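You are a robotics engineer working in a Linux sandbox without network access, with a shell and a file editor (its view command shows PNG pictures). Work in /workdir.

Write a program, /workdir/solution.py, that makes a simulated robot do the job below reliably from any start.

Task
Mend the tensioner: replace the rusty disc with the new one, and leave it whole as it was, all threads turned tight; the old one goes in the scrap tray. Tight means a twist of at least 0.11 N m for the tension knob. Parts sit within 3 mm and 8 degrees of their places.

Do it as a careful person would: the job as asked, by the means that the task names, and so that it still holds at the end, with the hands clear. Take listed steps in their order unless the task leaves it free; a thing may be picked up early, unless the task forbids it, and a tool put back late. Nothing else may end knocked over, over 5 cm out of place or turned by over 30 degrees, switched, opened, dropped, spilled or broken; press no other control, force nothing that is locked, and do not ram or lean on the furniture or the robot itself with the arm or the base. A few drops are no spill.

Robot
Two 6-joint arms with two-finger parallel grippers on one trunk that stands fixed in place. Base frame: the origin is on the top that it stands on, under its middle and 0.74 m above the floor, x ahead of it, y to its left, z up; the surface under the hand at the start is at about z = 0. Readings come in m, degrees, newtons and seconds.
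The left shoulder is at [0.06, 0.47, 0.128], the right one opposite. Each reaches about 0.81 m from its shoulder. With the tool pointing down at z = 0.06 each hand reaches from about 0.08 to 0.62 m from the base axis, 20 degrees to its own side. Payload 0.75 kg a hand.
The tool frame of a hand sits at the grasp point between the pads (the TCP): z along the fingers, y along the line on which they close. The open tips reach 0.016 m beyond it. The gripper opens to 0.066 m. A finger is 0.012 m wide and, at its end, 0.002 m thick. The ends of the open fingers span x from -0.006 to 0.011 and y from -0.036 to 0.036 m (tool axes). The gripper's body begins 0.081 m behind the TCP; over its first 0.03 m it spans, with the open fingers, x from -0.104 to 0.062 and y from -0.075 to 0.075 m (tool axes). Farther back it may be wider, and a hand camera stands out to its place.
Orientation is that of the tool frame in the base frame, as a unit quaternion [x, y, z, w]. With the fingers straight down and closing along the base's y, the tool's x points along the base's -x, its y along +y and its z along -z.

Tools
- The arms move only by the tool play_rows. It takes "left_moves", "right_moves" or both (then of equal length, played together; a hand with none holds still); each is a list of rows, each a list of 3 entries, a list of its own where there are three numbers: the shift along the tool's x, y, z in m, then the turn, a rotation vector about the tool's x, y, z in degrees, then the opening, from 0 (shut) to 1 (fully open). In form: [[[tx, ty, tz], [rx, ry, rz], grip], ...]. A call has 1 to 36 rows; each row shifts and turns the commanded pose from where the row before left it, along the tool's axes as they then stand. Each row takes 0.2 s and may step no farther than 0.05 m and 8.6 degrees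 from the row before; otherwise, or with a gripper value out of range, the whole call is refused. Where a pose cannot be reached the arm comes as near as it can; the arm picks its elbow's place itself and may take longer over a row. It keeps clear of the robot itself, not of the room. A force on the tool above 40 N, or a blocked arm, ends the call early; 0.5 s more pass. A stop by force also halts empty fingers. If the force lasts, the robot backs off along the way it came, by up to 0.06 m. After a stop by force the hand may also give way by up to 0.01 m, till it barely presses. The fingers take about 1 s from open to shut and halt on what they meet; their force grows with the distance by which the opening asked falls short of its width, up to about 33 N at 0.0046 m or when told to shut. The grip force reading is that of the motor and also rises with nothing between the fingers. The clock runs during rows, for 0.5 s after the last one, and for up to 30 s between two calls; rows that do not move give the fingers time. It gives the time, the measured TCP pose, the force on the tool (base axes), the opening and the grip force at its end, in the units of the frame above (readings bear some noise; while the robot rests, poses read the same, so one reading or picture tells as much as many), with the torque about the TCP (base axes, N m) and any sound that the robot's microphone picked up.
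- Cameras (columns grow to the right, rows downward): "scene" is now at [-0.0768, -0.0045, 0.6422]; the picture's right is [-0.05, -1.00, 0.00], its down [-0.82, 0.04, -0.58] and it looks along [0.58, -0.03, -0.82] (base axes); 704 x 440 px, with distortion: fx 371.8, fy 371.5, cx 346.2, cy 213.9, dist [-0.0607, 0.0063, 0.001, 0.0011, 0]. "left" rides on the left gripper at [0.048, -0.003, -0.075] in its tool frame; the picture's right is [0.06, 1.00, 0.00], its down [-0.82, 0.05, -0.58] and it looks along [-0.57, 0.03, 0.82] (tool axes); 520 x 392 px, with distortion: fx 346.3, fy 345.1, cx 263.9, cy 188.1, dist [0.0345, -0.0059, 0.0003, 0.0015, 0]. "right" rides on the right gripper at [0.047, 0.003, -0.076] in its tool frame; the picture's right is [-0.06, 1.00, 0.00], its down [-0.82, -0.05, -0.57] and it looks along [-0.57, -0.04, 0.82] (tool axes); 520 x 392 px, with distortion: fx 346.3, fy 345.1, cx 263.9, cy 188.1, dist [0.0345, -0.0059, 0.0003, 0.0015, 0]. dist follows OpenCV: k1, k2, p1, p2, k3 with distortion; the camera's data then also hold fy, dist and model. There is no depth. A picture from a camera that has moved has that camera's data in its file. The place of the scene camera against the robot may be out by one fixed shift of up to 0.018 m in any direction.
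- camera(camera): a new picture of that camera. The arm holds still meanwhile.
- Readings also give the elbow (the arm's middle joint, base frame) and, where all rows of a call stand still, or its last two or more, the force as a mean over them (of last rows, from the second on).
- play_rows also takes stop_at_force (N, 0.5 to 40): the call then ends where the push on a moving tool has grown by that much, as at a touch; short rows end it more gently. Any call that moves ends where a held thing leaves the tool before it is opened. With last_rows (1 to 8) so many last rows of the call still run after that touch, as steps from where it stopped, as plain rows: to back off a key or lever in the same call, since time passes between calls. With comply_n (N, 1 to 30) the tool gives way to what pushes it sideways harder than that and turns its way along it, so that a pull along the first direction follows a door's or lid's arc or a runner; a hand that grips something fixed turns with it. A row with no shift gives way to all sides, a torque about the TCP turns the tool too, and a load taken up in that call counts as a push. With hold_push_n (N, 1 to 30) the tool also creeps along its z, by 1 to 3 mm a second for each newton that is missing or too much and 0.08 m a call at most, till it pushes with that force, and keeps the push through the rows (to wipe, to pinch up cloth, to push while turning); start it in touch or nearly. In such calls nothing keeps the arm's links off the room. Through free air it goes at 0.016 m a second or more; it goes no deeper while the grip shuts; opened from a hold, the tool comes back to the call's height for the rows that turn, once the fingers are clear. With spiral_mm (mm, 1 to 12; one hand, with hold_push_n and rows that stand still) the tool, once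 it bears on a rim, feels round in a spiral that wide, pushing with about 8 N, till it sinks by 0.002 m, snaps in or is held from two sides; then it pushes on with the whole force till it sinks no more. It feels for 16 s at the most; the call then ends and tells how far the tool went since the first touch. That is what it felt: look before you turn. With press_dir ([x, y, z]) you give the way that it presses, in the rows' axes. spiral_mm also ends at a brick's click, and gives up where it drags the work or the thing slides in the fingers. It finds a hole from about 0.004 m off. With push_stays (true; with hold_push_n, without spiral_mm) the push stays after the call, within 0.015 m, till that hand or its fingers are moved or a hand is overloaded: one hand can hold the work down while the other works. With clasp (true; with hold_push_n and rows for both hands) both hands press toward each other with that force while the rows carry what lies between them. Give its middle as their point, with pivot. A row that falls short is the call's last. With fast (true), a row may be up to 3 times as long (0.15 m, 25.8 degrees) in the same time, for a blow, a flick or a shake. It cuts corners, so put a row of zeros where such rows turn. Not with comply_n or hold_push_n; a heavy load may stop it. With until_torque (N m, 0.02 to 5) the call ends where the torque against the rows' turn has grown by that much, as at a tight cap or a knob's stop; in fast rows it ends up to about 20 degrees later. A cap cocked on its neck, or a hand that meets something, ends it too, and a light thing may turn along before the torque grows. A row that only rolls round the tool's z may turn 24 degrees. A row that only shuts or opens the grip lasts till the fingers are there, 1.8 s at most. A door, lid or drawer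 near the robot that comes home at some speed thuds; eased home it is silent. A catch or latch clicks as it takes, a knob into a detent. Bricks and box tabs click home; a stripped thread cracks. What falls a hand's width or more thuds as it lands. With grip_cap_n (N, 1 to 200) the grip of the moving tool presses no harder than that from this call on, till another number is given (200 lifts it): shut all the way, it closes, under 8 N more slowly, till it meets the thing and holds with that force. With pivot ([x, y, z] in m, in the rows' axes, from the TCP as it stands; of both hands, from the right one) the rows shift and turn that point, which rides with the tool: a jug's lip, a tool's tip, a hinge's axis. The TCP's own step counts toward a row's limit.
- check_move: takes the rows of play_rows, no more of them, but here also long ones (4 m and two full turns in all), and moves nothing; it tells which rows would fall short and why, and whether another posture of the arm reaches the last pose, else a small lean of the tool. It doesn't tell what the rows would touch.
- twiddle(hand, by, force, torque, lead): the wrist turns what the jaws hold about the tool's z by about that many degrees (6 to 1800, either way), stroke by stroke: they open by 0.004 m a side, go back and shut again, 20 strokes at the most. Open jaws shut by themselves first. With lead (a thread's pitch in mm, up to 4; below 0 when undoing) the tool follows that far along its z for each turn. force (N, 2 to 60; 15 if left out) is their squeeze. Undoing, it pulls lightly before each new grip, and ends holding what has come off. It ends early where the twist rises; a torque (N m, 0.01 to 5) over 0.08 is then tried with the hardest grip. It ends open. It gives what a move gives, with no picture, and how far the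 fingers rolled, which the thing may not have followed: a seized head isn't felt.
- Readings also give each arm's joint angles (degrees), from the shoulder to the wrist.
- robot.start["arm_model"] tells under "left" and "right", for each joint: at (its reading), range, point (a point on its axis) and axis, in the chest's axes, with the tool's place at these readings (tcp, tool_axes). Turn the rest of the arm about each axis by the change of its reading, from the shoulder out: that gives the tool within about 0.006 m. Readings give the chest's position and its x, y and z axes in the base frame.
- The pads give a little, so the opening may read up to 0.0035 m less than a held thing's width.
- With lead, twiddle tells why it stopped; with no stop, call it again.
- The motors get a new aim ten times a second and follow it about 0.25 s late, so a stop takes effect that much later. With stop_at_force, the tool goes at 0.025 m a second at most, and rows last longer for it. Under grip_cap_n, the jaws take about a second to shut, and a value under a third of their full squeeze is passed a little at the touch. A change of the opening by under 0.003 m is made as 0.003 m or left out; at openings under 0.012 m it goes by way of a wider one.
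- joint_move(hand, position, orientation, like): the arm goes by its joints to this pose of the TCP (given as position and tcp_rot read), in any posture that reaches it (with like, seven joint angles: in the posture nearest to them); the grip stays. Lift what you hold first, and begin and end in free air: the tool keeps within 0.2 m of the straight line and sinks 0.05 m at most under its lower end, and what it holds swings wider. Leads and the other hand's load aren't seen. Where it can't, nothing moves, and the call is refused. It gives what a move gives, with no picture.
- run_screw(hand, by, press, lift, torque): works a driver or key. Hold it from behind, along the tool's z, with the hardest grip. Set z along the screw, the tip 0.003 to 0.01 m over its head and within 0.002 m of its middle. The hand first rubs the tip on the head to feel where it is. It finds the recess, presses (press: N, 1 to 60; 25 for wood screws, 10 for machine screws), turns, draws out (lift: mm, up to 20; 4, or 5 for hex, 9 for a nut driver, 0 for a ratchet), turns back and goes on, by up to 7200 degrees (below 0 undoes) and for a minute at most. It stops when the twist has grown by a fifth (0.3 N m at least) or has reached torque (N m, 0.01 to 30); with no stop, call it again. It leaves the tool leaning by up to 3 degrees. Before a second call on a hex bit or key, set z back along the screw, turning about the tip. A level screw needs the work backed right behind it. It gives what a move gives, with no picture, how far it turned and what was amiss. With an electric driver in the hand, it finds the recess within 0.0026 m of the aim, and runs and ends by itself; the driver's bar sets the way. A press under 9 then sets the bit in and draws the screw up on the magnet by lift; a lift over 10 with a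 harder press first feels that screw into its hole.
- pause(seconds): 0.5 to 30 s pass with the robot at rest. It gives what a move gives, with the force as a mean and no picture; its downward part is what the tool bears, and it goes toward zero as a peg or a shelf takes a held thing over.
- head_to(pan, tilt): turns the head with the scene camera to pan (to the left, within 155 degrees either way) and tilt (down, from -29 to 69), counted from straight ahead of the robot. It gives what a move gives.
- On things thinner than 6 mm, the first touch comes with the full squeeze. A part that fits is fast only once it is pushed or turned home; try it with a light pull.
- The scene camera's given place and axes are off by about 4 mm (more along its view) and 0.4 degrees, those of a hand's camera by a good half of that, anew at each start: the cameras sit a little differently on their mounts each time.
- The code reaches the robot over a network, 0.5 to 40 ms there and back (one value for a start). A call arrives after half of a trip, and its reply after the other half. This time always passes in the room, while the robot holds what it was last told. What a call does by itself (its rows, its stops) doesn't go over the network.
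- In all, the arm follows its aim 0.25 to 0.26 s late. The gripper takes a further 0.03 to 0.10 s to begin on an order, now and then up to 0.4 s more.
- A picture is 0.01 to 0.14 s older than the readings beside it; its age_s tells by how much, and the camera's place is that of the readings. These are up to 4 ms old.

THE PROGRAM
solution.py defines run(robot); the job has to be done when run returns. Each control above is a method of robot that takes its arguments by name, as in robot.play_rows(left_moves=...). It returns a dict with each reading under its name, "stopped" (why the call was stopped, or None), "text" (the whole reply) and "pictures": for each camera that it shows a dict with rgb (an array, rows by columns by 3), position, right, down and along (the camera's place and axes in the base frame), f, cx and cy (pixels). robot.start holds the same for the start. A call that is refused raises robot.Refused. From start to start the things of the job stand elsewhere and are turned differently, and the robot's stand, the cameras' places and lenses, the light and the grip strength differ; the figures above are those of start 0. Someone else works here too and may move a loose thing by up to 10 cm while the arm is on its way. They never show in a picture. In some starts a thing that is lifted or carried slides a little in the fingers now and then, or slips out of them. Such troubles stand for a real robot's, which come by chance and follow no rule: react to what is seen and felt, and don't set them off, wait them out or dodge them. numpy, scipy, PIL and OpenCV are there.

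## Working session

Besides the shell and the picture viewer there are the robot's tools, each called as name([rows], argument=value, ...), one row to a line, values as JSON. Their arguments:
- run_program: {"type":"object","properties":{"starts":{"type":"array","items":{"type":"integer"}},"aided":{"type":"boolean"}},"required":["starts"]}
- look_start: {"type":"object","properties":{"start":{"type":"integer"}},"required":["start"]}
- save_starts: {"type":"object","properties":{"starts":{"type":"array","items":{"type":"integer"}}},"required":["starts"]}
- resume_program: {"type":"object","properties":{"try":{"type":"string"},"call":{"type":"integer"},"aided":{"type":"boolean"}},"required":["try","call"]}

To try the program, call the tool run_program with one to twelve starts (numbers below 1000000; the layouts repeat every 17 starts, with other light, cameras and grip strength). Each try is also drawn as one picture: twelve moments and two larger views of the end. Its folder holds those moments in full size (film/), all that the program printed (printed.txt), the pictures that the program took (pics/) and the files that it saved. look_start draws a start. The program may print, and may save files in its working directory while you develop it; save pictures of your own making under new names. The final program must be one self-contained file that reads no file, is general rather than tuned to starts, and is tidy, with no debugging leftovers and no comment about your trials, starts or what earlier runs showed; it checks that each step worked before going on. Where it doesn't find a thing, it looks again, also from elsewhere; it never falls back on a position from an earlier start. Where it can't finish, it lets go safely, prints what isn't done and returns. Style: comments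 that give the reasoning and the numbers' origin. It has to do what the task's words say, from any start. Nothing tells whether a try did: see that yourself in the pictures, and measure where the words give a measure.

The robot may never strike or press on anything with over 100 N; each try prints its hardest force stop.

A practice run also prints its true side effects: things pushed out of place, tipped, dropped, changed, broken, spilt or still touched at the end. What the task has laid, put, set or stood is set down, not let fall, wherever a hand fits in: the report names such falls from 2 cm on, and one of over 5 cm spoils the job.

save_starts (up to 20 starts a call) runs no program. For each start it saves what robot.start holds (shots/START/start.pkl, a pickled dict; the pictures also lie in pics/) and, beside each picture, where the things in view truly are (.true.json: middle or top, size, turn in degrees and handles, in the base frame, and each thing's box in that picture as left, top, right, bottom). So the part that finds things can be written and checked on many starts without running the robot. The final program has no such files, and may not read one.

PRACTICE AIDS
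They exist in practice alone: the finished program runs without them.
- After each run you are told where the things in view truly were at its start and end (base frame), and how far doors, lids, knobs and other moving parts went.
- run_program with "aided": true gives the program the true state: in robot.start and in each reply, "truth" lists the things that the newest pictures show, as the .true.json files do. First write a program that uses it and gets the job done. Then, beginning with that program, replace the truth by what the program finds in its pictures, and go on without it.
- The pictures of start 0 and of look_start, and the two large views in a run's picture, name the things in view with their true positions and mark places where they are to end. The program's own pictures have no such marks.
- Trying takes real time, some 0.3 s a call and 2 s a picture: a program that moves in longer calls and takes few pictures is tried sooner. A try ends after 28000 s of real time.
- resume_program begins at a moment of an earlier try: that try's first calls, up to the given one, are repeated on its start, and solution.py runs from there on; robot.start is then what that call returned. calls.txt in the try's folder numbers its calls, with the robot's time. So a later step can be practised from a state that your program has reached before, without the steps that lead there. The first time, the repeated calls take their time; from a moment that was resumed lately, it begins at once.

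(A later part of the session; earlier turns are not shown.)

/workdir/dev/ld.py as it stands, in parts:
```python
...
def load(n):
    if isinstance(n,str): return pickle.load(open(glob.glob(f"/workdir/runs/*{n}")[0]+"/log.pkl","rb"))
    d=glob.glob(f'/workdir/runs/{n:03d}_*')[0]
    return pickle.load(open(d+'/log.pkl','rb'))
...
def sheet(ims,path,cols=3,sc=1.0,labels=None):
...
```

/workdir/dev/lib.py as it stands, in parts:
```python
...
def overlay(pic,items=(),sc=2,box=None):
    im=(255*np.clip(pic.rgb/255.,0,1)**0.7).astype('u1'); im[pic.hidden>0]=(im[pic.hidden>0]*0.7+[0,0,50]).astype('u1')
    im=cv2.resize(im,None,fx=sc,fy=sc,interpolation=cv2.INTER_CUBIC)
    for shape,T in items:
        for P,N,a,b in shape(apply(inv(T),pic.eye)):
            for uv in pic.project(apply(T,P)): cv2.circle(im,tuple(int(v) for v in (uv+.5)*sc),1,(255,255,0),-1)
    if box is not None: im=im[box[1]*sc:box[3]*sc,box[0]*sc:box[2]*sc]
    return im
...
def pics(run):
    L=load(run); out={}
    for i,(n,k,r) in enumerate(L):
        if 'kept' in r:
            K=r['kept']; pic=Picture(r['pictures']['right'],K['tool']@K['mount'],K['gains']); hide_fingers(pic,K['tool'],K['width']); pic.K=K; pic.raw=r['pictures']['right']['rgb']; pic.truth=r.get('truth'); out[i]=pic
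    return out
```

```bash
cd /workdir && ls runs | tail -20; cat runs/011_start13/dbg.txt | cut -c1-200; cat dev/ld.py
```

```text
002_start1
004_start1
005_start1
006_start1
007_start1
008_start13
008_start20
008_start5
008_start7
009_start0
009_start1
009_start13
010_start0
010_start2
010_start7
011_start1
011_start13
011_start4
011_start6
0 === step 0 0.0
2 skew [ 0.395 -2.142  1.356] [ 0.  0. -0.] [ 0.316 -0.095  0.018] [0.    0.    0.846 0.   ]
4 skew [ 0.255 -2.125  1.498] [ 0.     0.    -0.001] [ 0.316 -0.094  0.018] [0.    0.    1.769 0.   ]
6 skew [ 0.077 -1.974  1.605] [ 0.  0. -0.] [ 0.316 -0.093  0.018] [0.    0.    2.769 0.   ]
6       spot [ 0.268 -0.35   0.022] 0.99999905
6 === step 1 6.6
8   deck [ 0.109  0.684 -0.038] [ 0.047 -0.028 -0.51 ] 56 0.5
11      settle [ 0.711  0.481 -0.079]
12 grip knob 14.7 [ 0.311  0.881 -0.079] w 0.0262 F [2.  1.5 0.5] T 0.03
13 stroke 18.9 [0.314 1.013 0.249] w 0.0259 F [2.7 2.  2.6] T -0.01
14   pull [ 2.6  3.3 -7.9] 0.19999999999997797
17   deck [-0.222 -1.801 -0.276] [ 0.011 -0.026 -1.259] 30 0.37
17   knob 73.92999999999999 [-0.089 -0.305 74.153] 34
19 grip knob 26.7 [ 0.291  0.815 -0.13 ] w 0.0255 F [ 0.6  0.5 -0.8] T 0.01
20 stroke 30.4 [ 0.894  0.947 -0.303] w 0.0252 F [0.1 0.1 1.9] T -0.05
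21   pull [ 1.3  0.3 -8.4] 0.40000000000001146
24      settle [-0.406  0.147  1.797]
25      settle [-0.006  0.347 -1.203]
26      settle [ 0.394  0.547 -1.003]
27 grip knob 41.6 [ 0.494  0.547 -1.103] w 0.0259 F [-0.6 -0.9  0.4] T -0.04
28 stroke 45.3 [-0.302  0.579 -1.075] w 0.0255 F [ 0.6  2.7 -0.1] T -0.02
29   pull [ 0.4  1.1 -5.5] 0.20000000000000573
32   deck [-2.379 -2.855  0.073] [-0.009 -0.007  0.533] 34 0.38
32   knob 75.78999999999999 [-0.083 -0.132 76.038] 32
34      settle [ 0.187 -0.171  0.801]
35 grip knob 54.5 [-0.113  0.129  0.801] w 0.0262 F [ 3.2  1.4 -0.2] T 0.02
36 stroke 58.2 [0.391 1.061 0.529] w 0.0262 F [-0.5  0.1  1.3] T -0.01
37   pull [ 0.6  1.2 -8.6] 0.3999999999999837
40      settle [ 0.291  0.561 -0.171]
41 grip knob 66.9 [ 0.391  0.561 -0.171] w 0.0255 F [0.8 1.3 0.7] T 0.02
42 stroke 70.6 [-0.206  1.193  0.256] w 0.0252 F [ 2.4  0.2 -4.8] T 0.0
43   pull [ -1.   -1.2 -11.5] 0.30000000000002247
46   deck [-1.943 -4.454  0.269] [ 0.045 -0.019 -2.369] 32 0.34
46   knob 77.64999999999999 [-0.156 -0.17  77.861] 29
48      settle [ 0.176  0.229 -0.395]
49 grip knob 79.5 [-0.024  0.429 -0.395] w 0.0262 F [0.1 1.5 0.2] T -0.01
50 stroke 83.2 [ 0.279  0.66  -0.268] w 0.0259 F [1.5 1.6 0.3] T -0.03
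51   pull [ 1.6  2.8 -7.8] 0.40000000000001146
54      settle [0.479 0.66  0.532]
55 grip knob 91.6 [0.479 0.66  0.532] w 0.0262 F [-0.5  1.3 -0.7] T -0.02
56 stroke 95.3 [0.482 1.392 0.46 ] w 0.0262 F [ 0.7  2.8 -1.6] T 0.0
57   pull [ 2.5  2.3 -2.9] 1.5999999999999903
58   pull2 [ 0.3 -0.5 -1.4] 5.099999999999993
61   in hand [ 0.909  0.    19.863] [-0.683 -0.189 20.05 ] 23 0.66
61 === step 2 102.0
61 park at [ 0.25  -0.292  0.009]
63   in hand [ 0.909  0.    19.863] [ 0.012 -0.039 18.366] 23 0.66
64 down 108.3 [ 0.206 -0.065 -0.704] w 0.0262 F [-1.5 -1.5  3.7] T 0.04
67 === step 3 111.0
69   deck [-1.957 -1.192 -0.187] [0.065 0.012 1.405] 84 0.55
70      settle [ 0.371 -0.788 -0.02 ]
72 grip spring cup 118.4 [-0.029 -0.288  0.08 ] w 0.0189 F [0.  0.6 1.4] T 0.0
73 lifted 121.7  w 0.0189 F [-2.  -1.9 -1.6] T 0.01
74   in hand [ 3.323  0.    20.748] [ 2.254  0.027 21.232] 12 0.36
74 === step 4 121.7
74 park at [ 0.314 -0.308  0.009]
76   in hand [ 3.323  0.    20.748] [ 1.832 -0.021 21.845] 18 0.53
77 down 128.3 [ 0.119 -0.357 -0.819] w 0.0189 F [-2.  -0.8  4.4] T 0.0
80 === step 5 131.1
82   deck [-0.288 -0.502  0.343] [-0.001  0.025  0.204] 89 0.59
83      settle [-0.109  0.2   -0.755]
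85 grip rusty disc 138.5 [-0.209  0.1   -0.655] w 0.0297 F [1.1 0.6 0. ] T 0.02
86 lifted 141.9  w 0.0297 F [-0.4 -0.8 -1.1] T -0.02
87   in hand [ 3.578  0.    15.696] [ 3.622  0.003 14.837] 35 1.0
87 === step 6 141.9
88 scrap 14.733626734841968 [  5. -25.  90.] [0.307 0.079 0.037] 0.046000004 0.042000003
90 over tray 153.2 [-0.05   3.488 20.478] w 0.0297 F [ 2.2  6.1 -1.4] T -0.02
92 in tray 154.7 [-1.95  -1.812  5.178] w 0.0297 F [ 2.7  5.9 -1.1] T 0.02
94 !! play_rows None ['right hand out of reach, approached as far as the arm can: row 2 (row 2: the arm is stretched; short by 0.01 m and 0.0 degrees)']
96 === step 7 161.7
96 fetch new disc -2.505132676234795 0.06353724719910736
98   seen [0.247 6.325 0.853] 48 1.0
100   seen [ 0.148 -1.138  0.541] 46 0.96
101      settle [ 0.492 -0.957  0.377]
102      settle [ 0.092 -0.357  0.177]
104 grip new disc 171.5 [ 0.192 -0.157  0.277] w 0.0297 F [2.1 0.7 1.3] T 0.03
106   in hand [ 3.074  0.    14.579] [ 2.924 -0.014 13.329] 26 0.74
106 === step 8 173.8
108   deck [-2.006 -0.435 -0.761] [0.028 0.056 0.806] 68 0.45
108   in hand [ 3.074  0.    14.579] [ 1.84 -0.06 14.56] 17 0.47
109      settle [-0.267 -0.657 -1.625]
110      settle [-0.567  1.343  0.875]
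111      settle [0.833 1.343 1.575]
112      settle [0.933 1.943 1.675]
113   deck [0.431 0.051 0.138] [ 0.006 -0.002 -0.08 ] 28 0.31
114 probe 185.6 [-0.028 -0.664 -2.061] w 0.0297 F [-0.3 -0.2  1.7] T 0.02
116 seated 188.5 [-0.474 -0.55  -0.67 ] w 0.0297 F [0.  1.1 6.6] T 0.05
119 === step 9 192.1
119 fetch spring cup -1.7771131358111831 0.02059422596995057
121   seen [ 1.002  1.296 -0.853] 32 0.67
123   seen [ 0.449 -0.795 -0.594] 25 0.52
124      settle [-0.706 -1.136 -0.964]
125      settle [ 0.394 -0.536  1.136]
126      settle [-0.106 -0.536  0.136]
128 grip spring cup 203.3 [-0.106 -1.036  0.136] w 0.0189 F [-0.3 -0.5 -0.3] T 0.0
130   in hand [ 3.414  0.    20.702] [ 2.402  0.077 20.886] 10 0.3
130 === step 10 205.8
132   deck [-0.315  0.309  0.533] [ 0.02   0.038 -0.017] 80 0.5
132   in hand [ 3.414  0.    20.702] [ 2.522  0.294 20.7  ] 12 0.35
133      settle [-1.168  0.177  0.03 ]
134      settle [ 0.332 -0.823  0.23 ]
135      settle [-0.768  0.377  0.63 ]
136      settle [-0.168  0.377  0.33 ]
137   deck [ 0.703 -0.321 -0.011] [0.017 0.001 0.047] 38 0.39
138 probe 217.2 [-0.492 -1.112 -2.263] w 0.0189 F [ 0.9 -2.6  8.6] T 0.03
140 seated 220.2 [ -1.048  -0.128 -14.476] w 0.0189 F [-3.3 -7.  18.6] T 0.05
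143 === step 11 223.2
143 fetch knob -31.74729213044248 0.020281487852553466
145   seen [0.257 0.707 0.674] 35 0.73
147   seen [0.395 0.005 0.893] 37 0.77
148      settle [ 0.13  -2.356  0.35 ]
149      settle [-1.07  -0.356 -1.35 ]
150      settle [ 0.53  -0.456  0.35 ]
152 grip knob 234.2 [ 0.33  -0.256  0.35 ] w 0.0259 F [ 0.2  0.4 -1.2] T -0.01
154   in hand [-0.469  0.    19.998] [-0.996  0.065 18.853] 25 0.71
154 === step 12 236.5
155 !! play_rows stopped in row 7 (right hand): the held thing left the tool; the commanded pose is now the measured one []
156   deck [-0.937  2.374 -1.421] [0.025 0.026 1.149] 20 0.4
156   in hand [-0.469  0.    19.998] [-0.469  0.    19.998] 0 0.0
157      settle [ 0.087 -0.099  3.892]
158      settle [-2.113 -0.299  2.592]
159      settle [-0.013  0.601 -0.208]
160   deck [ 0.715 -1.828  1.491] [-0.012  0.003 -1.239] 36 0.42
161 probe 245.5 [-0.09  -0.533 -0.278] w 0.0007 F [0.4 0.4 1.5] T 0.02
163 back 248.2 [-0.121 -1.137  0.67 ] w 0.0007 F [0.5 0.3 1. ] T -0.02
165 stroke 252.4 [-1.127 -2.066 -0.257] w 0.001 F [1.9 1.2 2.4] T 0.04
165 168.07623727337548 None
166   pull [-0.4 -0.2 -2.1] 0.7000000000000062
167   pull2 [ 0.2  0.  -2.1] 4.400000000000015
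170   deck [-0.04  -0.04  -0.003] [ 0.022 -0.071  0.463] 53 0.57
170   knob 78.07 [ 0.   -0.   78.07] 0
172      settle [ 0.252 -0.846 -1.175]
173      settle [-0.648  0.454 -0.275]
174 grip knob 265.9 [-0.548  0.454 -0.275] w 0.0 F [ 0.7  1.3 -0.6] T 0.0
176 stroke 270.2 [-1.352 -0.174 -0.903] w 0.0 F [1.7 1.3 2.4] T 0.0
176 168.0581528036362 None
179      settle [ 0.848 -0.574 -0.803]
180      settle [-0.552  0.426  0.097]
181 grip knob 281.2 [ 0.148 -0.074  0.297] w 0.0053 F [ 1.   1.2 -0.6] T 0.01
183 stroke 285.5 [ 0.044 -0.403  1.47 ] w 0.0053 F [1.2 0.7 0.3] T 0.02
183 168.03460787629754 None
186   deck [-0.993  0.412 -0.119] [ 0.001 -0.02   1.488] 47 0.56
186   knob 76.21 [ 0.   -0.   76.21] 0
188 grip knob 294.5 [-0.203  0.099  1.146] w 0.0053 F [1.3 2.2 0. ] T -0.02
190 stroke 298.8 [-0.407 -0.23   1.719] w 0.0053 F [ 0.1 -0.8 -0.3] T 0.04
190 167.19366887251192 None
193      settle [ 1.393  0.07  -0.181]
194      settle [0.293 0.77  0.519]
195 grip knob 309.5 [0.093 0.67  0.119] w 0.0053 F [-0.3  0.4  0.4] T -0.02
197 stroke 313.7 [-0.711 -0.558  0.092] w 0.0056 F [2.8 0.6 2.1] T 0.06
197 167.71149832262407 None
200   deck [ 1.455 -0.173  0.156] [ 0.017 -0.037 -1.702] 44 0.53
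200   knob 74.35 [ 0.    0.   74.35] 0
202 grip knob 322.4 [-0.609 -0.747  0.042] w 0.0053 F [1.2 0.2 0.5] T 0.04
204 !! play_rows stopped in row 13 (right hand): the held thing left the tool; the commanded pose is now the measured one []
204 stroke 326.5 [-3.212  3.425  0.715] w 0.0 F [-1.  -0.5 -0.1] T -0.03
204 -46.44421174426085 stopped in row 13 (right hand): the held thing left the tool; the commanded pose is now the measured one
207   deck [ 1.694  1.842 -0.188] [ 0.015 -0.067 -2.132] 42 0.51
207   knob 73.0 [ 0.  0. 73.] 0
import pickle, numpy as np, cv2, glob
from scipy.spatial.transform import Rotation as Rot
np.set_printoptions(precision=4, suppress=True, linewidth=200)
def load(n):
    if isinstance(n,str): return pickle.load(open(glob.glob(f"/workdir/runs/*{n}")[0]+"/log.pkl","rb"))
    d=glob.glob(f'/workdir/runs/{n:03d}_*')[0]
    return pickle.load(open(d+'/log.pkl','rb'))
def views(n,cam='right'):
    out=[];last=None
    for name,k,r in load(n):
        if 'right_position' in r: last=r
        if name=='camera' and cam in r['pictures']:
            out.append((r['pictures'][cam],last))
    return out
def sheet(ims,path,cols=3,sc=1.0,labels=None):
    o=[]
    for i,im in enumerate(ims):
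        im=cv2.resize(np.ascontiguousarray(im[:,:,::-1]),None,fx=sc,fy=sc,interpolation=cv2.INTER_CUBIC if sc>1 else cv2.INTER_AREA)
        cv2.putText(im,str(labels[i] if labels is not None else i),(3,14),0,0.5,(0,255,255),1); o.append(im)
    H=max(i.shape[0] for i in o);W=max(i.shape[1] for i in o)
    o=[cv2.copyMakeBorder(i,0,H-i.shape[0],0,W-i.shape[1],cv2.BORDER_CONSTANT) for i in o]
    while len(o)%cols: o.append(np.zeros_like(o[0]))
    cv2.imwrite(path,np.vstack([np.hstack(o[i:i+cols]) for i in range(0,len(o),cols)]))
```

```bash
cd /workdir && ls runs/011_start4 runs/011_start4/pics | head -80; sed -n 1,200p runs/011_start4/dbg.txt | cut -c1-200
```

```text
runs/011_start4:
calls.txt
dbg.txt
film
film.png
log.pkl
pics
printed.txt
solution.py
state0.z
state1.z
state10.z
state11.z
state12.z
state2.z
state3.z
state4.z
state5.z
state6.z
state7.z
state8.z
state9.z

runs/011_start4/pics:
000_left.json
000_left.png
000_right.json
000_right.png
000_scene.json
000_scene.png
004_right.json
004_right.png
006_right.json
006_right.png
008_right.json
008_right.png
011_right.json
011_right.png
022_right.json
022_right.png
041_right.json
041_right.png
060_right.json
060_right.png
080_right.json
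080_right.png
082_right.json
082_right.png
087_right.json
087_right.png
090_right.json
090_right.png
092_right.json
092_right.png
095_right.json
095_right.png
099_right.json
099_right.png
104_right.json
104_right.png
106_right.json
106_right.png
112_right.json
112_right.png
116_right.json
116_right.png
117_scene.json
117_scene.png
119_right.json
119_right.png
123_right.json
123_right.png
127_right.json
127_right.png
129_right.json
129_right.png
135_right.json
135_right.png
138_right.json
138_right.png
0 === step 0 0.0
3 skew [-2.44  -0.696  0.923] [ 0.     0.    -0.002] [ 0.209 -0.035  0.009] [0.    0.    0.917 0.   ]
5 skew [-2.496 -0.882  1.189] [ 0.     0.    -0.003] [ 0.209 -0.035  0.009] [0.   0.   1.84 0.  ]
7 skew [-2.508 -1.172  1.296] [ 0.     0.    -0.003] [ 0.209 -0.034  0.009] [0.   0.   2.84 0.  ]
7       spot [ 0.17  -0.226  0.022] 0.99999905
7 === step 1 10.7
9   deck [ 0.314 -0.175 -0.138] [-0.019 -0.027 -0.334] 58 0.44
12      settle [0.205 0.932 0.496]
13 grip knob 18.5 [0.305 0.832 0.396] w 0.026 F [-1.1 -1.8  0.6] T 0.02
14 stroke 22.2 [2.004 2.933 0.326] w 0.0253 F [-2.9 -5.3  0.5] T -0.03
15   pull [ -1.7  -1.9 -13.3] 1.2000000000000066
18   deck [-2.041 -4.634 -0.072] [ 0.    -0.036 -0.704] 29 0.35
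18   knob 73.92999999999999 [ 0.384 -0.209 74.344] 26
20      settle [-0.064 -0.1   -0.846]
21 grip knob 32.4 [-0.364 -0.    -0.846] w 0.0262 F [-0.6  2.4 -0.3] T 0.01
22 stroke 36.2 [-0.365 -0.1   -0.916] w 0.0262 F [-0.7  0.8 -5.3] T -0.01
23   pull [-1.5  0.1 -8.5] 2.2000000000000073
26      settle [-0.865  0.5    0.284]
27 grip knob 45.2 [-0.265  0.4    0.284] w 0.0264 F [-1.6 -0.2 -0.9] T -0.02
28 stroke 49.0 [-0.066  0.7   -0.286] w 0.0264 F [ 0.7 -1.7 -0.1] T -0.02
29   pull [ -1.1   0.9 -10.3] 2.1000000000000183
32   deck [ 0.103 -0.058 -0.019] [-0.001 -0.032  0.043] 27 0.32
32   knob 75.78999999999999 [ 0.2   -0.288 76.465] 31
34      settle [-0.396 -0.456 -1.905]
35      settle [0.204 1.044 0.495]
36 grip knob 60.1 [0.304 1.244 0.395] w 0.026 F [ 0.4 -1.  -0.5] T 0.02
37 stroke 63.9 [0.503 1.445 0.225] w 0.0255 F [-0.9 -0.4 -2. ] T 0.0
38   pull [  0.4   0.  -13.7] 1.799999999999996
41      settle [ 0.203 -0.355 -0.575]
42 grip knob 72.9 [ 0.303 -0.355 -0.575] w 0.0258 F [ 0.1  2.1 -0.2] T 0.01
43 stroke 76.6 [-0.099  0.645 -0.545] w 0.0253 F [-0.3 -2.2 -2.4] T -0.01
44   pull [ -0.8  -0.6 -12.4] 1.6999999999999793
47   deck [-0.33  -2.327  0.273] [-0.008 -0.02  -0.371] 27 0.3
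47   knob 77.64999999999999 [ 0.266 -0.411 77.895] 33
49      settle [-0.258 -0.464  0.032]
50 grip knob 86.6 [-0.058 -0.564  0.032] w 0.0262 F [-0.7  3.   0.3] T 0.0
51 stroke 90.3 [-0.259 -0.164 -0.238] w 0.0262 F [ 0.1  0.7 -5.6] T -0.03
52   pull [ -0.6   1.1 -10.4] 2.6000000000000187
55      settle [-0.559 -0.864 -0.338]
56 grip knob 98.8 [-0.059 -1.264 -0.338] w 0.0264 F [0.2 1.3 0. ] T 0.01
57 stroke 102.6 [-0.761 -0.663 -0.908] w 0.0264 F [ 0.2  1.7 -0.5] T -0.01
58   pull [-0.3  0.8 -0.2] 3.500000000000003
59   pull2 [ 0.8  2.6 -0.5] 9.699999999999987
62   in hand [-1.333  0.    20.684] [-2.836  0.128 22.876] 20 0.54
62 === step 2 109.3
62 park at [ 0.234 -0.228  0.009]
64   in hand [-1.333  0.    20.684] [-0.824 -0.02  19.526] 24 0.69
65 down 115.2 [-0.732 -0.478  0.359] w 0.0258 F [-0.5 -1.2  1.6] T -0.01
68 === step 3 117.8
70   deck [ 0.08  -0.298 -0.504] [-0.    -0.004 -0.142] 76 0.48
71      settle [-0.699  0.362  0.185]
73 grip spring cup 125.0 [-0.799  0.362  0.085] w 0.0187 F [ 0.7  0.6 -0.7] T -0.03
74 !! play_rows stopped in row 8 (right hand): the held thing left the tool; the commanded pose is now the measured one []
74 lifted 127.1  w 0.0 F [ 0.1  2.2 -0.5] T 0.02
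75   in hand [ 4.112  0.    20.762] [ 5.05   0.057 20.859] 8 0.4
75 === step 4 127.1
75 park at [0.282 0.18  0.009]
78   in hand [ 4.112  0.    20.762] [ 4.112  0.    20.762] 0 0.0
79 !! play_rows stopped in row 9 (right hand): the force on the tool passed its limit at 44 N (the readings are from after the stop); the commanded pose is now the measured one []
79 down 140.0 [ 47.411 147.822 -23.763] w 0.0034 F [0.9 4.5 3.2] T -0.13
82 === step 5 142.9
84   deck [-0.039 -1.914  0.59 ] [0.021 0.028 0.436] 119 0.68
85      settle [-12.663 -32.257 -42.637]
86 !! play_rows stopped in row 5 (right hand): the force on the tool passed its limit at 50 N (the readings are from after the stop); the commanded pose is now the measured one []
86      settle [-12.163 -30.157 -42.737]
87 !! play_rows stopped in row 5 (right hand): the force on the tool passed its limit at 46 N (the readings are from after the stop); the commanded pose is now the measured one []
87      settle [-10.963 -21.157 -32.637]
88      settle [ -7.263 -14.557 -29.237]
90 grip rusty disc 158.1 [ -7.363  -1.057 -26.937] w 0.0037 F [ -1.4 -20.6  28.4] T 0.27
91 lifted 161.4  w 0.0 F [ 1.1  2.4 -0.1] T -0.01
92   in hand [11.705  0.    41.645] [13.062  0.154 41.44 ] 2 0.05
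92 === step 6 161.4
93 scrap 24.988397858940047 [15.  0. 60.] [0.192 0.153 0.067] 0.0447566 0.043937996
94 !! play_rows None ["right hand out of reach, approached as far as the arm can: row 12 (row 12: the arm would meet the robot's body; short by 0.017 m and 5.0 degrees)"]
94 over tray 165.4 [ -1.26   72.501 -14.645] w 0.0 F [-1.6 -5.7 -1.1] T -0.02
96 !! play_rows None ["right hand out of reach, approached as far as the arm can: row 1 (row 1: the arm would meet the robot's body; short by 0.004 m and 0.0 degrees)"]
96 in tray 166.2 [ -0.56   69.301 -42.145] w 0.0 F [-1.9 -6.  -2.2] T -0.02
98 !! play_rows None ["right hand out of reach, approached as far as the arm can: row 1 (row 1: the arm would meet the robot's body; short by 0.011 m and 2.0 degrees)"]
100 === step 7 171.7
100 fetch new disc -0.6506102990907162 0.016281965009393294
102   seen [ 2.12  -1.567  0.454] 32 0.67
104   seen [ 0.198 -0.318 -0.929] 29 0.6
105 !! play_rows stopped in row 4 (right hand): the force on the tool passed its limit at 58 N (the readings are from after the stop); the commanded pose is now the measured one []
105      settle [  1.917 -10.623 -19.45 ]
106 !! play_rows stopped in row 3 (right hand): the force on the tool passed its limit at 56 N (the readings are from after the stop); the commanded pose is now the measured one []
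106      settle [  2.217 -10.323 -19.35 ]
107 !! play_rows stopped in row 3 (right hand): the force on the tool passed its limit at 60 N (the readings are from after the stop); the commanded pose is now the measured one []
107      settle [  2.217 -10.423 -19.35 ]
108 !! play_rows stopped in row 3 (right hand): the force on the tool passed its limit at 48 N (the readings are from after the stop); the commanded pose is now the measured one []
108      settle [  2.317 -10.523 -19.25 ]
110 grip new disc 184.1 [  1.817 -12.423 -20.65 ] w 0.0 F [-0.4 -1.2 -0.5] T -0.03
112   in hand [ 2.213  0.    34.661] [ 5.075  0.12  34.792] 2 0.06
112 === step 8 186.6
114   deck [ 3.799 -0.042  1.765] [ 0.001  0.001 -1.102] 50 0.28
114   in hand [ 2.213  0.    34.661] [ 2.509  0.089 34.787] 1 0.03
115      settle [2.674 3.188 8.935]
116      settle [-0.626 -1.312  2.835]
117      settle [1.474 1.888 5.635]
118      settle [-0.026 -0.912 -0.465]
119   deck [ 0.401 -0.012  0.203] [ 0.     0.    -0.153] 36 0.22
120 probe 197.7 [1.411 1.671 2.438] w 0.0 F [-1.1 -0.8  0.8] T -0.02
122 seated 200.4 [  0.862   1.468 -13.362] w 0.0 F [ -5.7 -15.9  15.1] T 0.05
125 === step 9 203.8
125 fetch spring cup -1.9057797177178708 0.0
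127   seen [ -8.801 -10.      0.008] 9 0.19
128 !! play_rows stopped in row 4 (right hand): the force on the tool passed its limit at 53 N (the readings are from after the stop); the commanded pose is now the measured one []
129   seen [-0.573  0.965  0.024] 10 0.21
130 !! play_rows stopped in row 4 (right hand): the force on the tool passed its limit at 58 N (the readings are from after the stop); the commanded pose is now the measured one []
130      settle [ -4.723  -5.654 -86.943]
131 !! play_rows stopped in row 4 (right hand): the force on the tool passed its limit at 68 N (the readings are from after the stop); the commanded pose is now the measured one []
131      settle [ -4.823  -5.954 -87.343]
132 !! play_rows stopped in row 4 (right hand): the force on the tool passed its limit at 46 N (the readings are from after the stop); the commanded pose is now the measured one []
132      settle [ -4.523  -6.254 -87.443]
133 !! play_rows stopped in row 4 (right hand): the force on the tool passed its limit at 60 N (the readings are from after the stop); the commanded pose is now the measured one []
133      settle [ -4.723  -6.954 -87.643]
135 grip spring cup 215.1 [ -4.723  -7.154 -87.743] w 0.0 F [0.8 0.7 0.3] T 0.0
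137   in hand [ 11.721   0.    106.677] [ 12.921  -0.08  106.733] 1 0.02
137 === step 10 217.4
139   deck [ 1.809 -0.06   0.539] [-0.     0.001  0.221] 63 0.33
139   in hand [ 11.721   0.    106.677] [ 11.721   0.    106.677] 0 0.0
140      settle [ 0.81  -1.254  3.809]
141      settle [ 0.11  -0.454  0.409]
142   deck [-0.229  0.007 -0.072] [ 0.    -0.    -0.027] 63 0.32
143 probe 224.6 [ 1.283 -1.453 -2.063] w 0.0 F [-0.2 -0.4  0. ] T 0.0
145 seated 227.8 [-0.469 -4.257  0.237] w 0.0 F [-0.3 -0.3 -2.2] T 0.06
148 === step 11 231.1
148 fetch knob -61.711317061929364 0.01430843022106661
150   seen [ 1.18  -0.056  0.362] 44 0.92
152   seen [-0.49  -0.071  0.203] 41 0.85
153      settle [-2.469 -7.193  0.69 ]
154      settle [-0.769 -2.593  2.99 ]
155      settle [ 0.731 -1.493  3.69 ]
156      settle [-0.969 -2.893  1.19 ]
158 grip knob 244.3 [-2.269 -4.093  0.49 ] w 0.0253 F [ 0.9 -0.8  0.6] T -0.05
160   in hand [-2.669  0.    19.826] [-2.137  0.153 19.684] 19 0.54
160 === step 12 246.7
162   deck [-0.904  0.028 -0.458] [ 0.    -0.    -0.323] 34 0.19
162   in hand [-2.669  0.    19.826] [-3.707  0.358 21.933] 24 0.67
163      settle [-3.651  5.416  1.004]
164      settle [-3.151 -1.384 -4.096]
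165      settle [-1.051  1.616  2.204]
166      settle [-1.351  0.216 -4.696]
167   deck [0. 0. 0.] [-0.  0. -0.] 0 0.0
168 probe 259.6 [2.063 1.815 2.604] w 0.0253 F [ 0.2 -0.6  1.8] T 0.0
170 back 262.5 [2.53  1.82  2.732] w 0.0253 F [ 0.2  1.2 -0.2] T -0.01
172 !! play_rows stopped in row 4 (right hand): the torque grew by the amount asked; the commanded pose is now the measured one []
172 stroke 264.5 [3.231 1.82  2.102] w 0.0252 F [ 3.4 -2.6  1.9] T -0.04
172 -123.67930045320286 stopped in row 4 (right hand): the torque grew by the amount asked; the commanded pose is now the measured one
175   deck [-0.1    0.004 -0.068] [ 0.001 -0.    -0.475] 17 0.25
175   knob 73.0 [-0. -0. 73.] 0
```

```bash
cd /workdir && cat > /tmp/v1.py <<'E'
import sys; sys.path.insert(0,'/workdir/dev')
from lib import *
ims=[];lab=[]
for run,idx in (('011_start4',[72,75,78,84]),('011_start6',[105,108,110,115]),('011_start13',[151,154,156,207])):
    P=pics(run); ks=sorted(P)
    print(run,ks)
    for i in idx:
        k=min(ks,key=lambda a:abs(a-i)); ims.append(overlay(P[k],sc=1)); lab.append(f'{run[4:]} {k}')
sheet(ims,'/tmp/a.png',4,0.95,lab)
E
python /tmp/v1.py; sed -n '/step 7/,/step 9/p' runs/011_start6/dbg.txt | cut -c1-200
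```

```text
011_start4 [3, 5, 7, 9, 18, 32, 47, 62, 64, 68, 70, 72, 75, 78, 82, 84, 89, 92, 95, 99, 102, 104, 109, 112, 114, 119, 121, 125, 127, 129, 134, 137, 139, 142, 144, 148, 150, 152, 157, 160, 162, 167, 169, 175]
011_start6 [3, 5, 7, 9, 17, 31, 44, 59, 61, 65, 67, 69, 72, 74, 78, 80, 85, 88, 92, 96, 99, 101, 105, 108, 110, 115, 117, 119, 123, 125, 127, 132, 135, 137, 142, 144, 148, 150, 152, 157, 160, 162, 167, 169, 171, 178, 194, 207, 220, 232]
011_start13 [2, 4, 6, 8, 17, 32, 46, 61, 63, 67, 69, 71, 74, 76, 80, 82, 84, 87, 91, 95, 98, 100, 103, 106, 108, 113, 115, 119, 121, 123, 127, 130, 132, 137, 139, 143, 145, 147, 151, 154, 156, 160, 162, 170, 186, 200, 207]
97 === step 7 165.3
97 fetch new disc 57.613027326398175 0.010421033047840452
99   seen [ 0.395 -3.15   1.01 ] 32 0.67
101   seen [ 0.064 -0.225  0.302] 30 0.62
102      settle [-0.273 -1.188 -0.375]
103      settle [-0.273 -1.588 -2.675]
104      settle [-0.173 -0.788 -0.075]
106 grip new disc 177.3 [0.427 0.312 0.325] w 0.0291 F [ 0.6  1.3 -0.1] T -0.02
107 !! play_rows stopped in row 5 (right hand): the held thing left the tool; the commanded pose is now the measured one []
108   in hand [ 2.767  0.    14.533] [ 5.397  0.088 14.891] 6 0.24
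108 === step 8 179.3
110   deck [ 0.138  0.263 -0.238] [ 0.012 -0.007 -0.136] 50 0.46
110   in hand [ 2.767  0.    14.533] [ 2.767 -0.    14.533] 0 0.0
111      settle [-2.464 -0.061 -0.479]
112      settle [-0.564 -0.561 -0.479]
113      settle [ 0.236 -0.061  1.121]
114      settle [0.336 0.339 0.021]
115   deck [ 0.361 -0.345  0.14 ] [ 0.013 -0.003  0.826] 26 0.33
116 probe 191.9 [ 1.128 -0.121 -6.746] w 0.0 F [-3.5 -4.1 18.6] T -0.01
118 !! play_rows stopped in row 4 (right hand): it sank and bears again, or is held from two sides; the commanded pose is now the measured one []
118 time: 203.8
left_position: [0.3481, 0.4219, 0.3018]
left_tcp_rot: [0.002, 1.0, -0.002, -0.001]
left_contact_force: [0.4, -0.3, -0.3]
left_mean force: [0.04, 0.01, -0.04]
left_ft_torque: [0.02, 0.02, 0.01]
left_grip_width: 0.066
left_finger_force: 0.1
left_joint angles: [9.4, -11.2, 0.0, 88.1, 0.2, 103.1, 9.2]
left_elbow: [0.0602, 0.4698, 0.4339]
right_position: [0.273, -0.0914, 0.0894]
right_tcp_r
118 spiral 203.8 [-8.172 11.679 13.154] w 0.0 F [0.1 0.  1.8] T -0.02
120 !! play_rows stopped in row 8 (right hand): the force on the tool passed its limit at 41 N (the readings are from after the stop); the commanded pose is now the measured one []
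120 seated 205.9 [ -8.264  11.532 -18.946] w 0.0 F [ 0.   0.5 -0.5] T 0.0
123 === step 9 213.8
```

View /tmp/a.png

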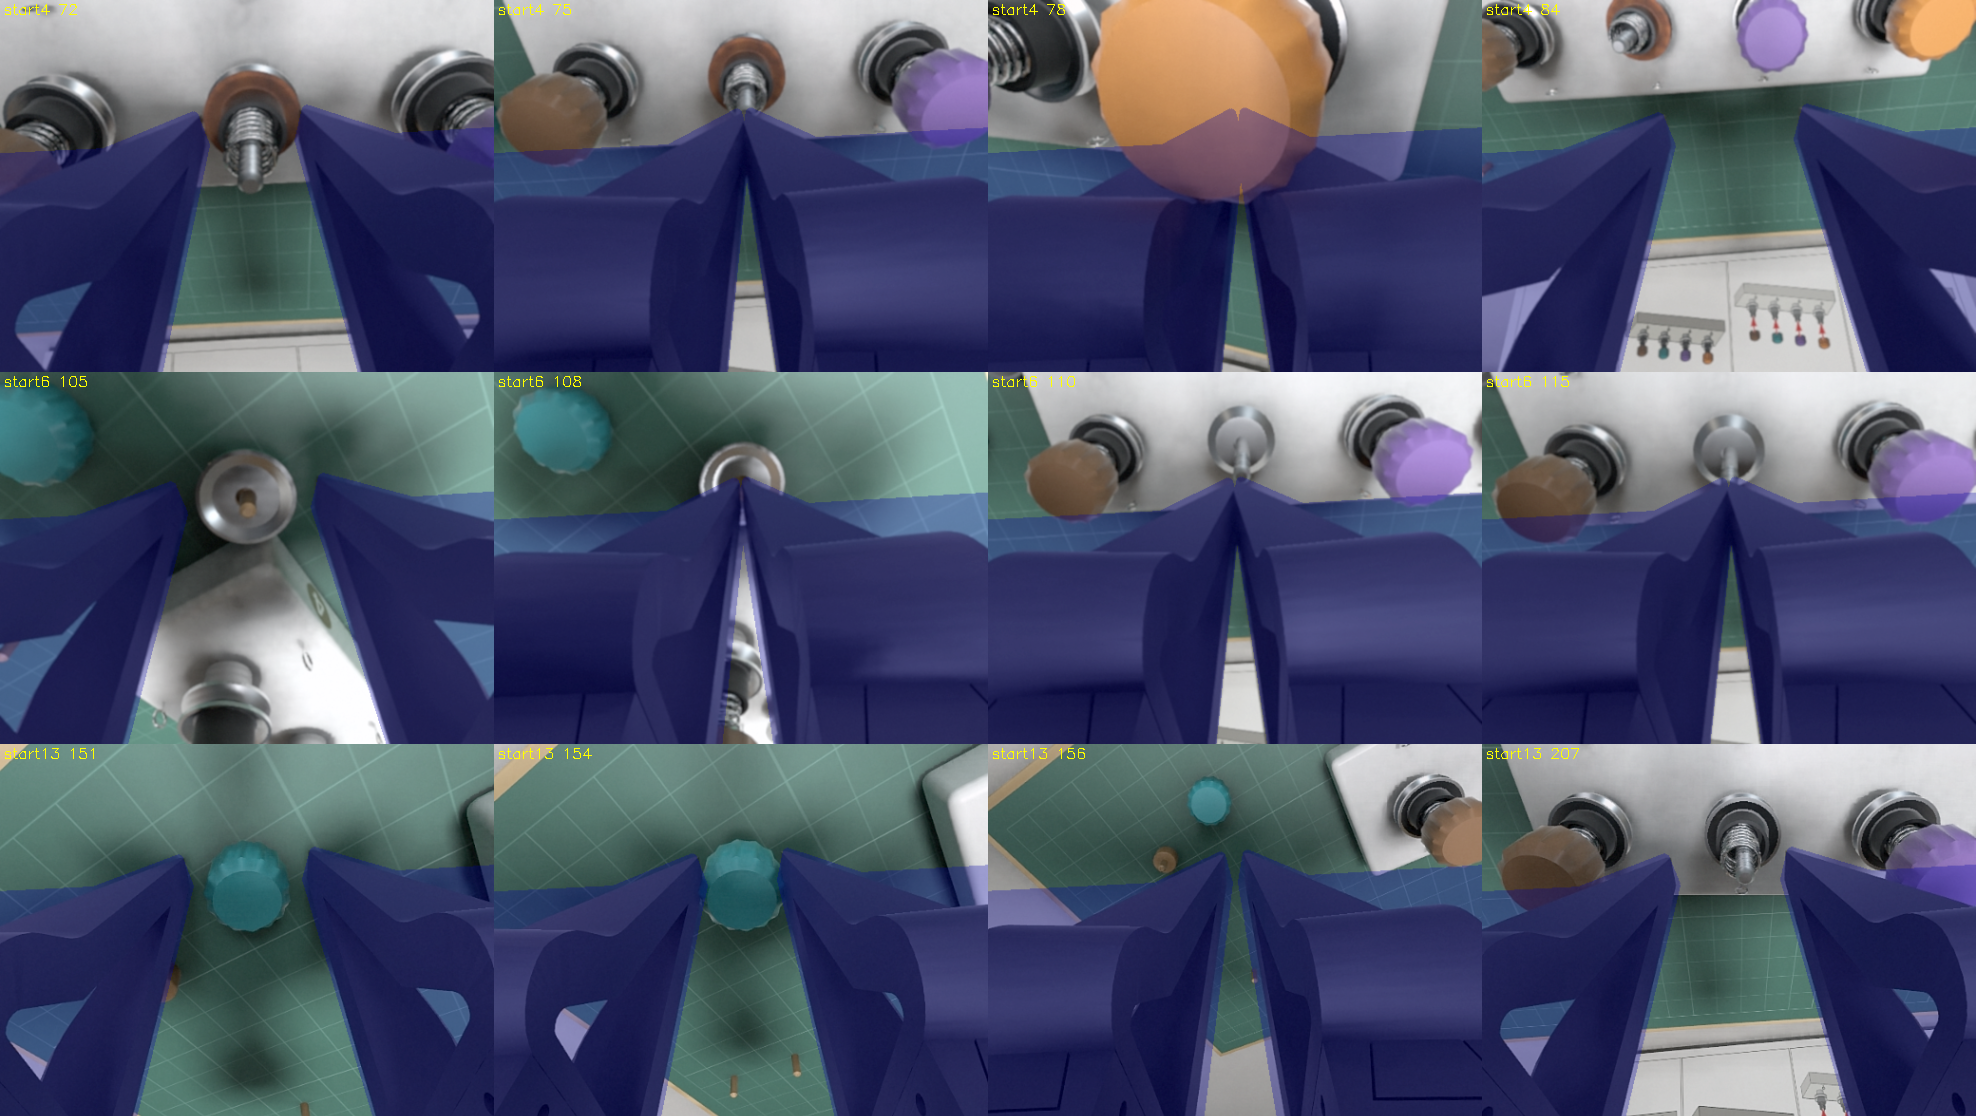

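```bash
cd /workdir && cat > /tmp/v2.py <<'E'
import sys; sys.path.insert(0,'/workdir/dev')
from lib import *
for run,idx in (('011_start4',[73,74]),('011_start6',[106,107]),('011_start13',[152,153,155])):
    L=load(run)
    for i in idx:
        n,k,r=L[i]
        print(run,i,n,{a:(len(b) if isinstance(b,list) else b) for a,b in k.items()},r['time'],r['right_position'],r['right_grip_width'],r['right_finger_force'],r['stopped'])
        print([l for l in r['text'].split('\n') if not l.startswith(('left','right_','chest','head','time'))])
print(L[155][2]['text'])
for i in (154,156,160):
    t=L[i][2].get('truth')
    if t: print(i,[(x['name'],x.get('middle') or x.get('top'),x.get('size'),{k:v for k,v in x.items() if k not in('name','middle','top','size','box')}) for x in (t if isinstance(t,list) else t.get('things',t))  if 'knob' in x['name'] or 'spring' in x['name']])
E
python /tmp/v2.py; cat runs/011_start13/printed.txt | head -30
```

```text
011_start4 73 play_rows {'right_moves': 2, 'grip_cap_n': 15} 125.0 [0.211, -0.0723, 0.08] 0.0187 13.3 None
["right joints allow a turn about the tool's z of: [100.0, -240.0]"]
011_start4 74 play_rows {'right_moves': 14} 127.1 [0.2124, -0.0728, 0.114] 0.0 2.3 stopped in row 8 (right hand): the held thing left the tool; the commanded pose is now the measured one
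["right joints allow a turn about the tool's z of: [100.0, -240.0]", 'stopped in row 8 (right hand): the held thing left the tool; the commanded pose is now the measured one']
011_start6 106 play_rows {'right_moves': 2, 'grip_cap_n': 15} 177.3 [0.2158, -0.1849, 0.0359] 0.0291 12.5 None
["right joints allow a turn about the tool's z of: [170.0, -170.0]"]
011_start6 107 play_rows {'right_moves': 9} 179.3 [0.2137, -0.1871, 0.0563] 0.0 0.1 stopped in row 5 (right hand): the held thing left the tool; the commanded pose is now the measured one
["right joints allow a turn about the tool's z of: [170.0, -170.0]", 'stopped in row 5 (right hand): the held thing left the tool; the commanded pose is now the measured one']
011_start13 152 play_rows {'right_moves': 2, 'grip_cap_n': 15} 234.2 [0.2502, -0.2909, 0.031] 0.0259 13.4 None
["right joints allow a turn about the tool's z of: [100.0, -250.0]"]
011_start13 153 play_rows {'right_moves': 9} 236.5 [0.2494, -0.2922, 0.0621] 0.0259 12.7 None
["right joints allow a turn about the tool's z of: [100.0, -250.0]"]
011_start13 155 play_rows {'right_moves': 17} 238.5 [0.2539, -0.2787, 0.15] 0.0046 0.0 stopped in row 7 (right hand): the held thing left the tool; the commanded pose is now the measured one
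["right joints allow a turn about the tool's z of: [100.0, -240.0]", 'heard: thud', 'stopped in row 7 (right hand): the held thing left the tool; the commanded pose is now the measured one']
time: 238.5
left_position: [0.3973, 0.4706, 0.3039]
left_tcp_rot: [0.002, 1.0, 0.002, -0.003]
left_contact_force: [0.4, 0.8, -0.5]
left_ft_torque: [0.01, 0.02, 0.0]
left_grip_width: 0.0661
left_finger_force: 0.0
left_joint angles: [0.0, -2.3, 0.0, 78.1, -0.2, 104.6, -0.3]
left_elbow: [0.1079, 0.47, 0.4301]
right_position: [0.2539, -0.2787, 0.15]
right_tcp_rot: [0.261, 0.965, -0.003, -0.019]
right_contact_force: [-1.5, -2.0, -1.3]
right_ft_torque: [-0.03, 0.05, 0.02]
right_grip_width: 0.0046
right_finger_force: 0.0
right_joint angles: [43.4, -13.2, 0.0, 119.5, 1.8, 75.2, 73.1]
right_elbow: [0.052, -0.4769, 0.4338]
right joints allow a turn about the tool's z of: [100.0, -240.0]
chest position: [-0.0001, 0.0, 0.1279]
chest axes: [[1.0, 0.0, 0.0], [0.0, 1.0, 0.0], [0.0, 0.0, 1.0]]
head pan, tilt: [-20.1, 56.9]
heard: thud
stopped in row 7 (right hand): the held thing left the tool; the commanded pose is now the measured one
154 [('spring cup', None, [0.02, 0.02, 0.011], {'centre': [0.309, -0.012, 0.078], 'yaw': -91.0, 'tilt': 4, 'foot_top_z': [0.072, 0.084]}), ('spring cup', None, [0.02, 0.02, 0.011], {'centre': [0.308, -0.072, 0.073], 'yaw': -91.0, 'tilt': 4, 'foot_top_z': [0.067, 0.079]}), ('spring cup', None, [0.02, 0.02, 0.011], {'centre': [0.307, -0.132, 0.069], 'yaw': -87.0, 'tilt': 4, 'foot_top_z': [0.062, 0.075]}), ('tension spring', None, [0.014, 0.014, 0.022], {'centre': [0.307, -0.134, 0.077], 'yaw': -87.0, 'tilt': 4, 'foot_top_z': [0.066, 0.089]}), ('spring cup', None, [0.02, 0.02, 0.011], {'centre': [0.306, -0.192, 0.064], 'yaw': -91.0, 'tilt': 4, 'foot_top_z': [0.058, 0.07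]}), ('tension knob', None, [0.027, 0.026, 0.017], {'centre': [0.309, -0.014, 0.106], 'yaw': -96.0, 'tilt': 4, 'foot_top_z': [0.096, 0.115]}), ('tension knob', None, [0.027, 0.026, 0.017], {'centre': [0.308, -0.074, 0.101], 'yaw': -91.0, 'tilt': 4, 'foot_top_z': [0.092, 0.111]})]
156 [('spring cup', None, [0.02, 0.02, 0.011], {'centre': [0.309, -0.012, 0.078], 'yaw': -91.0, 'tilt': 4, 'foot_top_z': [0.072, 0.084]}), ('spring cup', None, [0.02, 0.02, 0.011], {'centre': [0.308, -0.072, 0.073], 'yaw': -91.0, 'tilt': 4, 'foot_top_z': [0.067, 0.079]}), ('spring cup', None, [0.02, 0.02, 0.011], {'centre': [0.307, -0.132, 0.069], 'yaw': -87.0, 'tilt': 4, 'foot_top_z': [0.062, 0.075]}), ('tension spring', None, [0.014, 0.014, 0.022], {'centre': [0.307, -0.134, 0.077], 'yaw': -87.0, 'tilt': 4, 'foot_top_z': [0.066, 0.089]}), ('spring cup', None, [0.02, 0.02, 0.011], {'centre': [0.306, -0.192, 0.064], 'yaw': -91.0, 'tilt': 4, 'foot_top_z': [0.058, 0.07]}), ('tension spring', None, [0.014, 0.014, 0.022], {'centre': [0.306, -0.193, 0.072], 'yaw': -91.0, 'tilt': 4, 'foot_top_z': [0.061, 0.084]}), ('tension knob', None, [0.027, 0.026, 0.017], {'centre': [0.309, -0.014, 0.106], 'yaw': -96.0, 'tilt': 4, 'foot_top_z': [0.096, 0.115]})]
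160 [('spring cup', None, [0.02, 0.02, 0.011], {'centre': [0.309, -0.012, 0.078], 'yaw': -91.0, 'tilt': 4, 'foot_top_z': [0.072, 0.084]}), ('spring cup', None, [0.02, 0.02, 0.011], {'centre': [0.308, -0.072, 0.073], 'yaw': -91.0, 'tilt': 4, 'foot_top_z': [0.067, 0.079]}), ('tension spring', None, [0.014, 0.014, 0.022], {'centre': [0.308, -0.072, 0.082], 'yaw': -91.0, 'tilt': 4, 'foot_top_z': [0.07, 0.093]}), ('spring cup', None, [0.02, 0.02, 0.011], {'centre': [0.307, -0.132, 0.069], 'yaw': -87.0, 'tilt': 4, 'foot_top_z': [0.062, 0.075]}), ('tension spring', None, [0.014, 0.014, 0.022], {'centre': [0.307, -0.134, 0.077], 'yaw': -87.0, 'tilt': 4, 'foot_top_z': [0.066, 0.089]}), ('spring cup', None, [0.02, 0.02, 0.011], {'centre': [0.306, -0.192, 0.064], 'yaw': -91.0, 'tilt': 4, 'foot_top_z': [0.058, 0.07]}), ('tension spring', None, [0.014, 0.014, 0.022], {'centre': [0.306, -0.193, 0.072], 'yaw': -91.0, 'tilt': 4, 'foot_top_z': [0.061, 0.084]})]
calls 209 real 876
```

```bash
cd /workdir && cat dev/idf.py; sed -n '/step 6/,/step 9/p' runs/011_start1/dbg.txt | cut -c1-220; sed -n '/step 6/,/step 7/p' runs/011_start6/dbg.txt | cut -c1-220; python - <<'E'
import pickle,numpy as np
np.set_printoptions(precision=4,suppress=True,linewidth=200)
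st=pickle.load(open('/workdir/shots/1/start.pkl','rb'))
m=st['arm_model']['right']
for k,v in m.items(): print(k,np.array(v))
E
```

```text
from lib import *
class Fake:
    def __init__(s,st): s.start=st
def track(run):
    L=load(run); arm=Arm(Fake(L[0][2]),'right'); aim=arm.read.copy(); q=arm.joints.copy(); out=[]; t0=0
    for i,(name,k,r) in enumerate(L[1:],1):
        if 'right_position' not in r: continue
        Q=[]
        for sh,rv,g in k.get('right_moves',[]):
            aim=aim@pose(sh,turn(*np.radians(rv))); q=arm.solve(aim,q); Q.append(q)
        arm.note(r)
        out.append(dict(i=i,t=r['time'],Q=np.array(Q).reshape(-1,6),q=arm.joints.copy(),w=r['right_grip_width'],g=k['right_moves'][-1][2] if 'right_moves' in k else None,p=arm.read[:3,3].copy(),stop=r['stopped'] or 'out of reach' in r['text'],name=name,F=r['right_contact_force'],qr=np.radians(r['right_joint angles'])[DRIVEN]))
    return out,arm
if __name__=='__main__':
    T,arm=track('009_start0'); prev=None
    for c in T[:45]:
        if len(c['Q'])>=2 and prev is not None and c['g']>0:
            print(c['i'],len(c['Q']),round(c['t']-prev['t'],1),'dq',((c['q']-prev['q'])/DEG).round(2)[:5],'edge',((c['Q'][-2]-c['q'])/DEG).round(2)[:5],'rest',((c['Q'][-1]-c['q'])/DEG).round(2)[:5],((c['q']-c['qr'])/DEG).round(2)[:3])
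        prev=c
92 === step 6 147.1
93 scrap 15.449170402859162 [20.  0. 60.] [0.236 0.152 0.04 ] 0.046000004 0.046000004
94 over tray 153.0 [ 0.071  1.02  23.405] w 0.0298 F [ 3.5 10.  -0.1] T -0.04
96 in tray 154.7 [ -5.829 -18.68  -18.095] w 0.0294 F [1.  2.4 0. ] T -0.01
100 === step 7 162.8
100 fetch new disc 57.81607199587134 0.016566118471105125
102   seen [0. 0. 0.] 0 0.0
104   seen [3.6   3.955 0.466] 25 1.0
105 !! play_rows stopped in row 5 (right hand): the force on the tool passed its limit at 48 N (the readings are from after the stop); the commanded pose is now the measured one []
105      settle [43.757 52.748  9.807]
106 !! play_rows stopped in row 16 (right hand): the force on the tool passed its limit at 48 N (the readings are from after the stop); the commanded pose is now the measured one []
106      settle [-31.743 -38.252 -38.393]
107 !! play_rows stopped in row 4 (right hand): the force on the tool passed its limit at 46 N (the readings are from after the stop); the commanded pose is now the measured one []
107      settle [-21.243 -24.452 -35.893]
108 !! play_rows stopped in row 3 (right hand): the force on the tool passed its limit at 53 N (the readings are from after the stop); the commanded pose is now the measured one []
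108      settle [-19.743 -20.052 -40.393]
110 grip new disc 182.1 [-19.243 -20.052 -40.393] w 0.0 F [-0.7 -0.5 -0.4] T -0.02
112   in hand [38.42   0.    50.378] [40.998 -0.372 50.265] 1 0.07
112 === step 8 186.1
114   deck [-15.918   1.269  -2.871] [  0.006  -0.006 -12.181] 46 0.66
114   in hand [38.42   0.    50.378] [38.669 -0.038 50.358] 3 0.19
115      settle [ 1.156  4.834 -7.975]
116      settle [-1.344 -3.166  2.725]
117      settle [ 2.756  5.934 -7.875]
118      settle [-0.644 -3.266  5.425]
119   deck [ 0.078 -0.02   0.021] [ 0.     0.    -0.029] 55 0.53
120 probe 202.5 [55.621 84.906 57.946] w 0.0 F [ 6.5 12.2  1.1] T -0.05
122 seated 210.1 [-0.359 -2.87   4.746] w 0.0 F [ 2.8  3.8 -1. ] T -0.01
124 !! play_rows stopped in row 5 (right hand): the force on the tool passed its limit at 45 N (the readings are from after the stop); the commanded pose is now the measured one []
125 === step 9 213.2
88 === step 6 145.4
89 scrap 13.231316745390494 [40.  0. 75.] [0.252 0.226 0.042] 0.048 0.048
91 over tray 155.0 [-1.275 -0.539 -4.159] w 0.0298 F [-0.8 -2.3  0.1] T -0.02
93 in tray 157.6 [-1.775 -3.339 11.441] w 0.0298 F [0.7 4.7 3.1] T 0.02
95 !! play_rows None ['right hand out of reach, approached as far as the arm can: row 5 (row 5: the arm is stretched; short by 0.008 m and 1.0 degrees)']
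97 === step 7 165.3
at [ 48.84  -3.09   0.    77.95   0.09 105.54  48.73]
range [[-175.  175.]
 [-104.   70.]
 [   0.    0.]
 [   2.  178.]
 [-175.  175.]
 [-105.  126.]
 [-175.  175.]]
point [[ 0.06   -0.47   -0.048 ]
 [ 0.06   -0.47    0.    ]
 [ 0.06   -0.47    0.    ]
 [ 0.0885 -0.4374  0.3028]
 [ 0.2155 -0.2921  0.355 ]
 [ 0.2791 -0.2194  0.3812]
 [ 0.2785 -0.2198  0.2764]]
axis [[ 0.      0.      1.    ]
 [-0.7529  0.6581  0.    ]
 [ 0.      0.      0.    ]
 [-0.7529  0.6581  0.    ]
 [ 0.6353  0.7268  0.2612]
 [-0.7532  0.6578  0.0015]
 [-0.0057 -0.0042 -1.    ]]
slides [False False False False False False False]
tcp [ 0.278  -0.2202  0.1814]
tool_axes [[-1.     -0.0017  0.0049]
 [-0.0017  1.     -0.0042]
 [-0.0049 -0.0042 -1.    ]]
```

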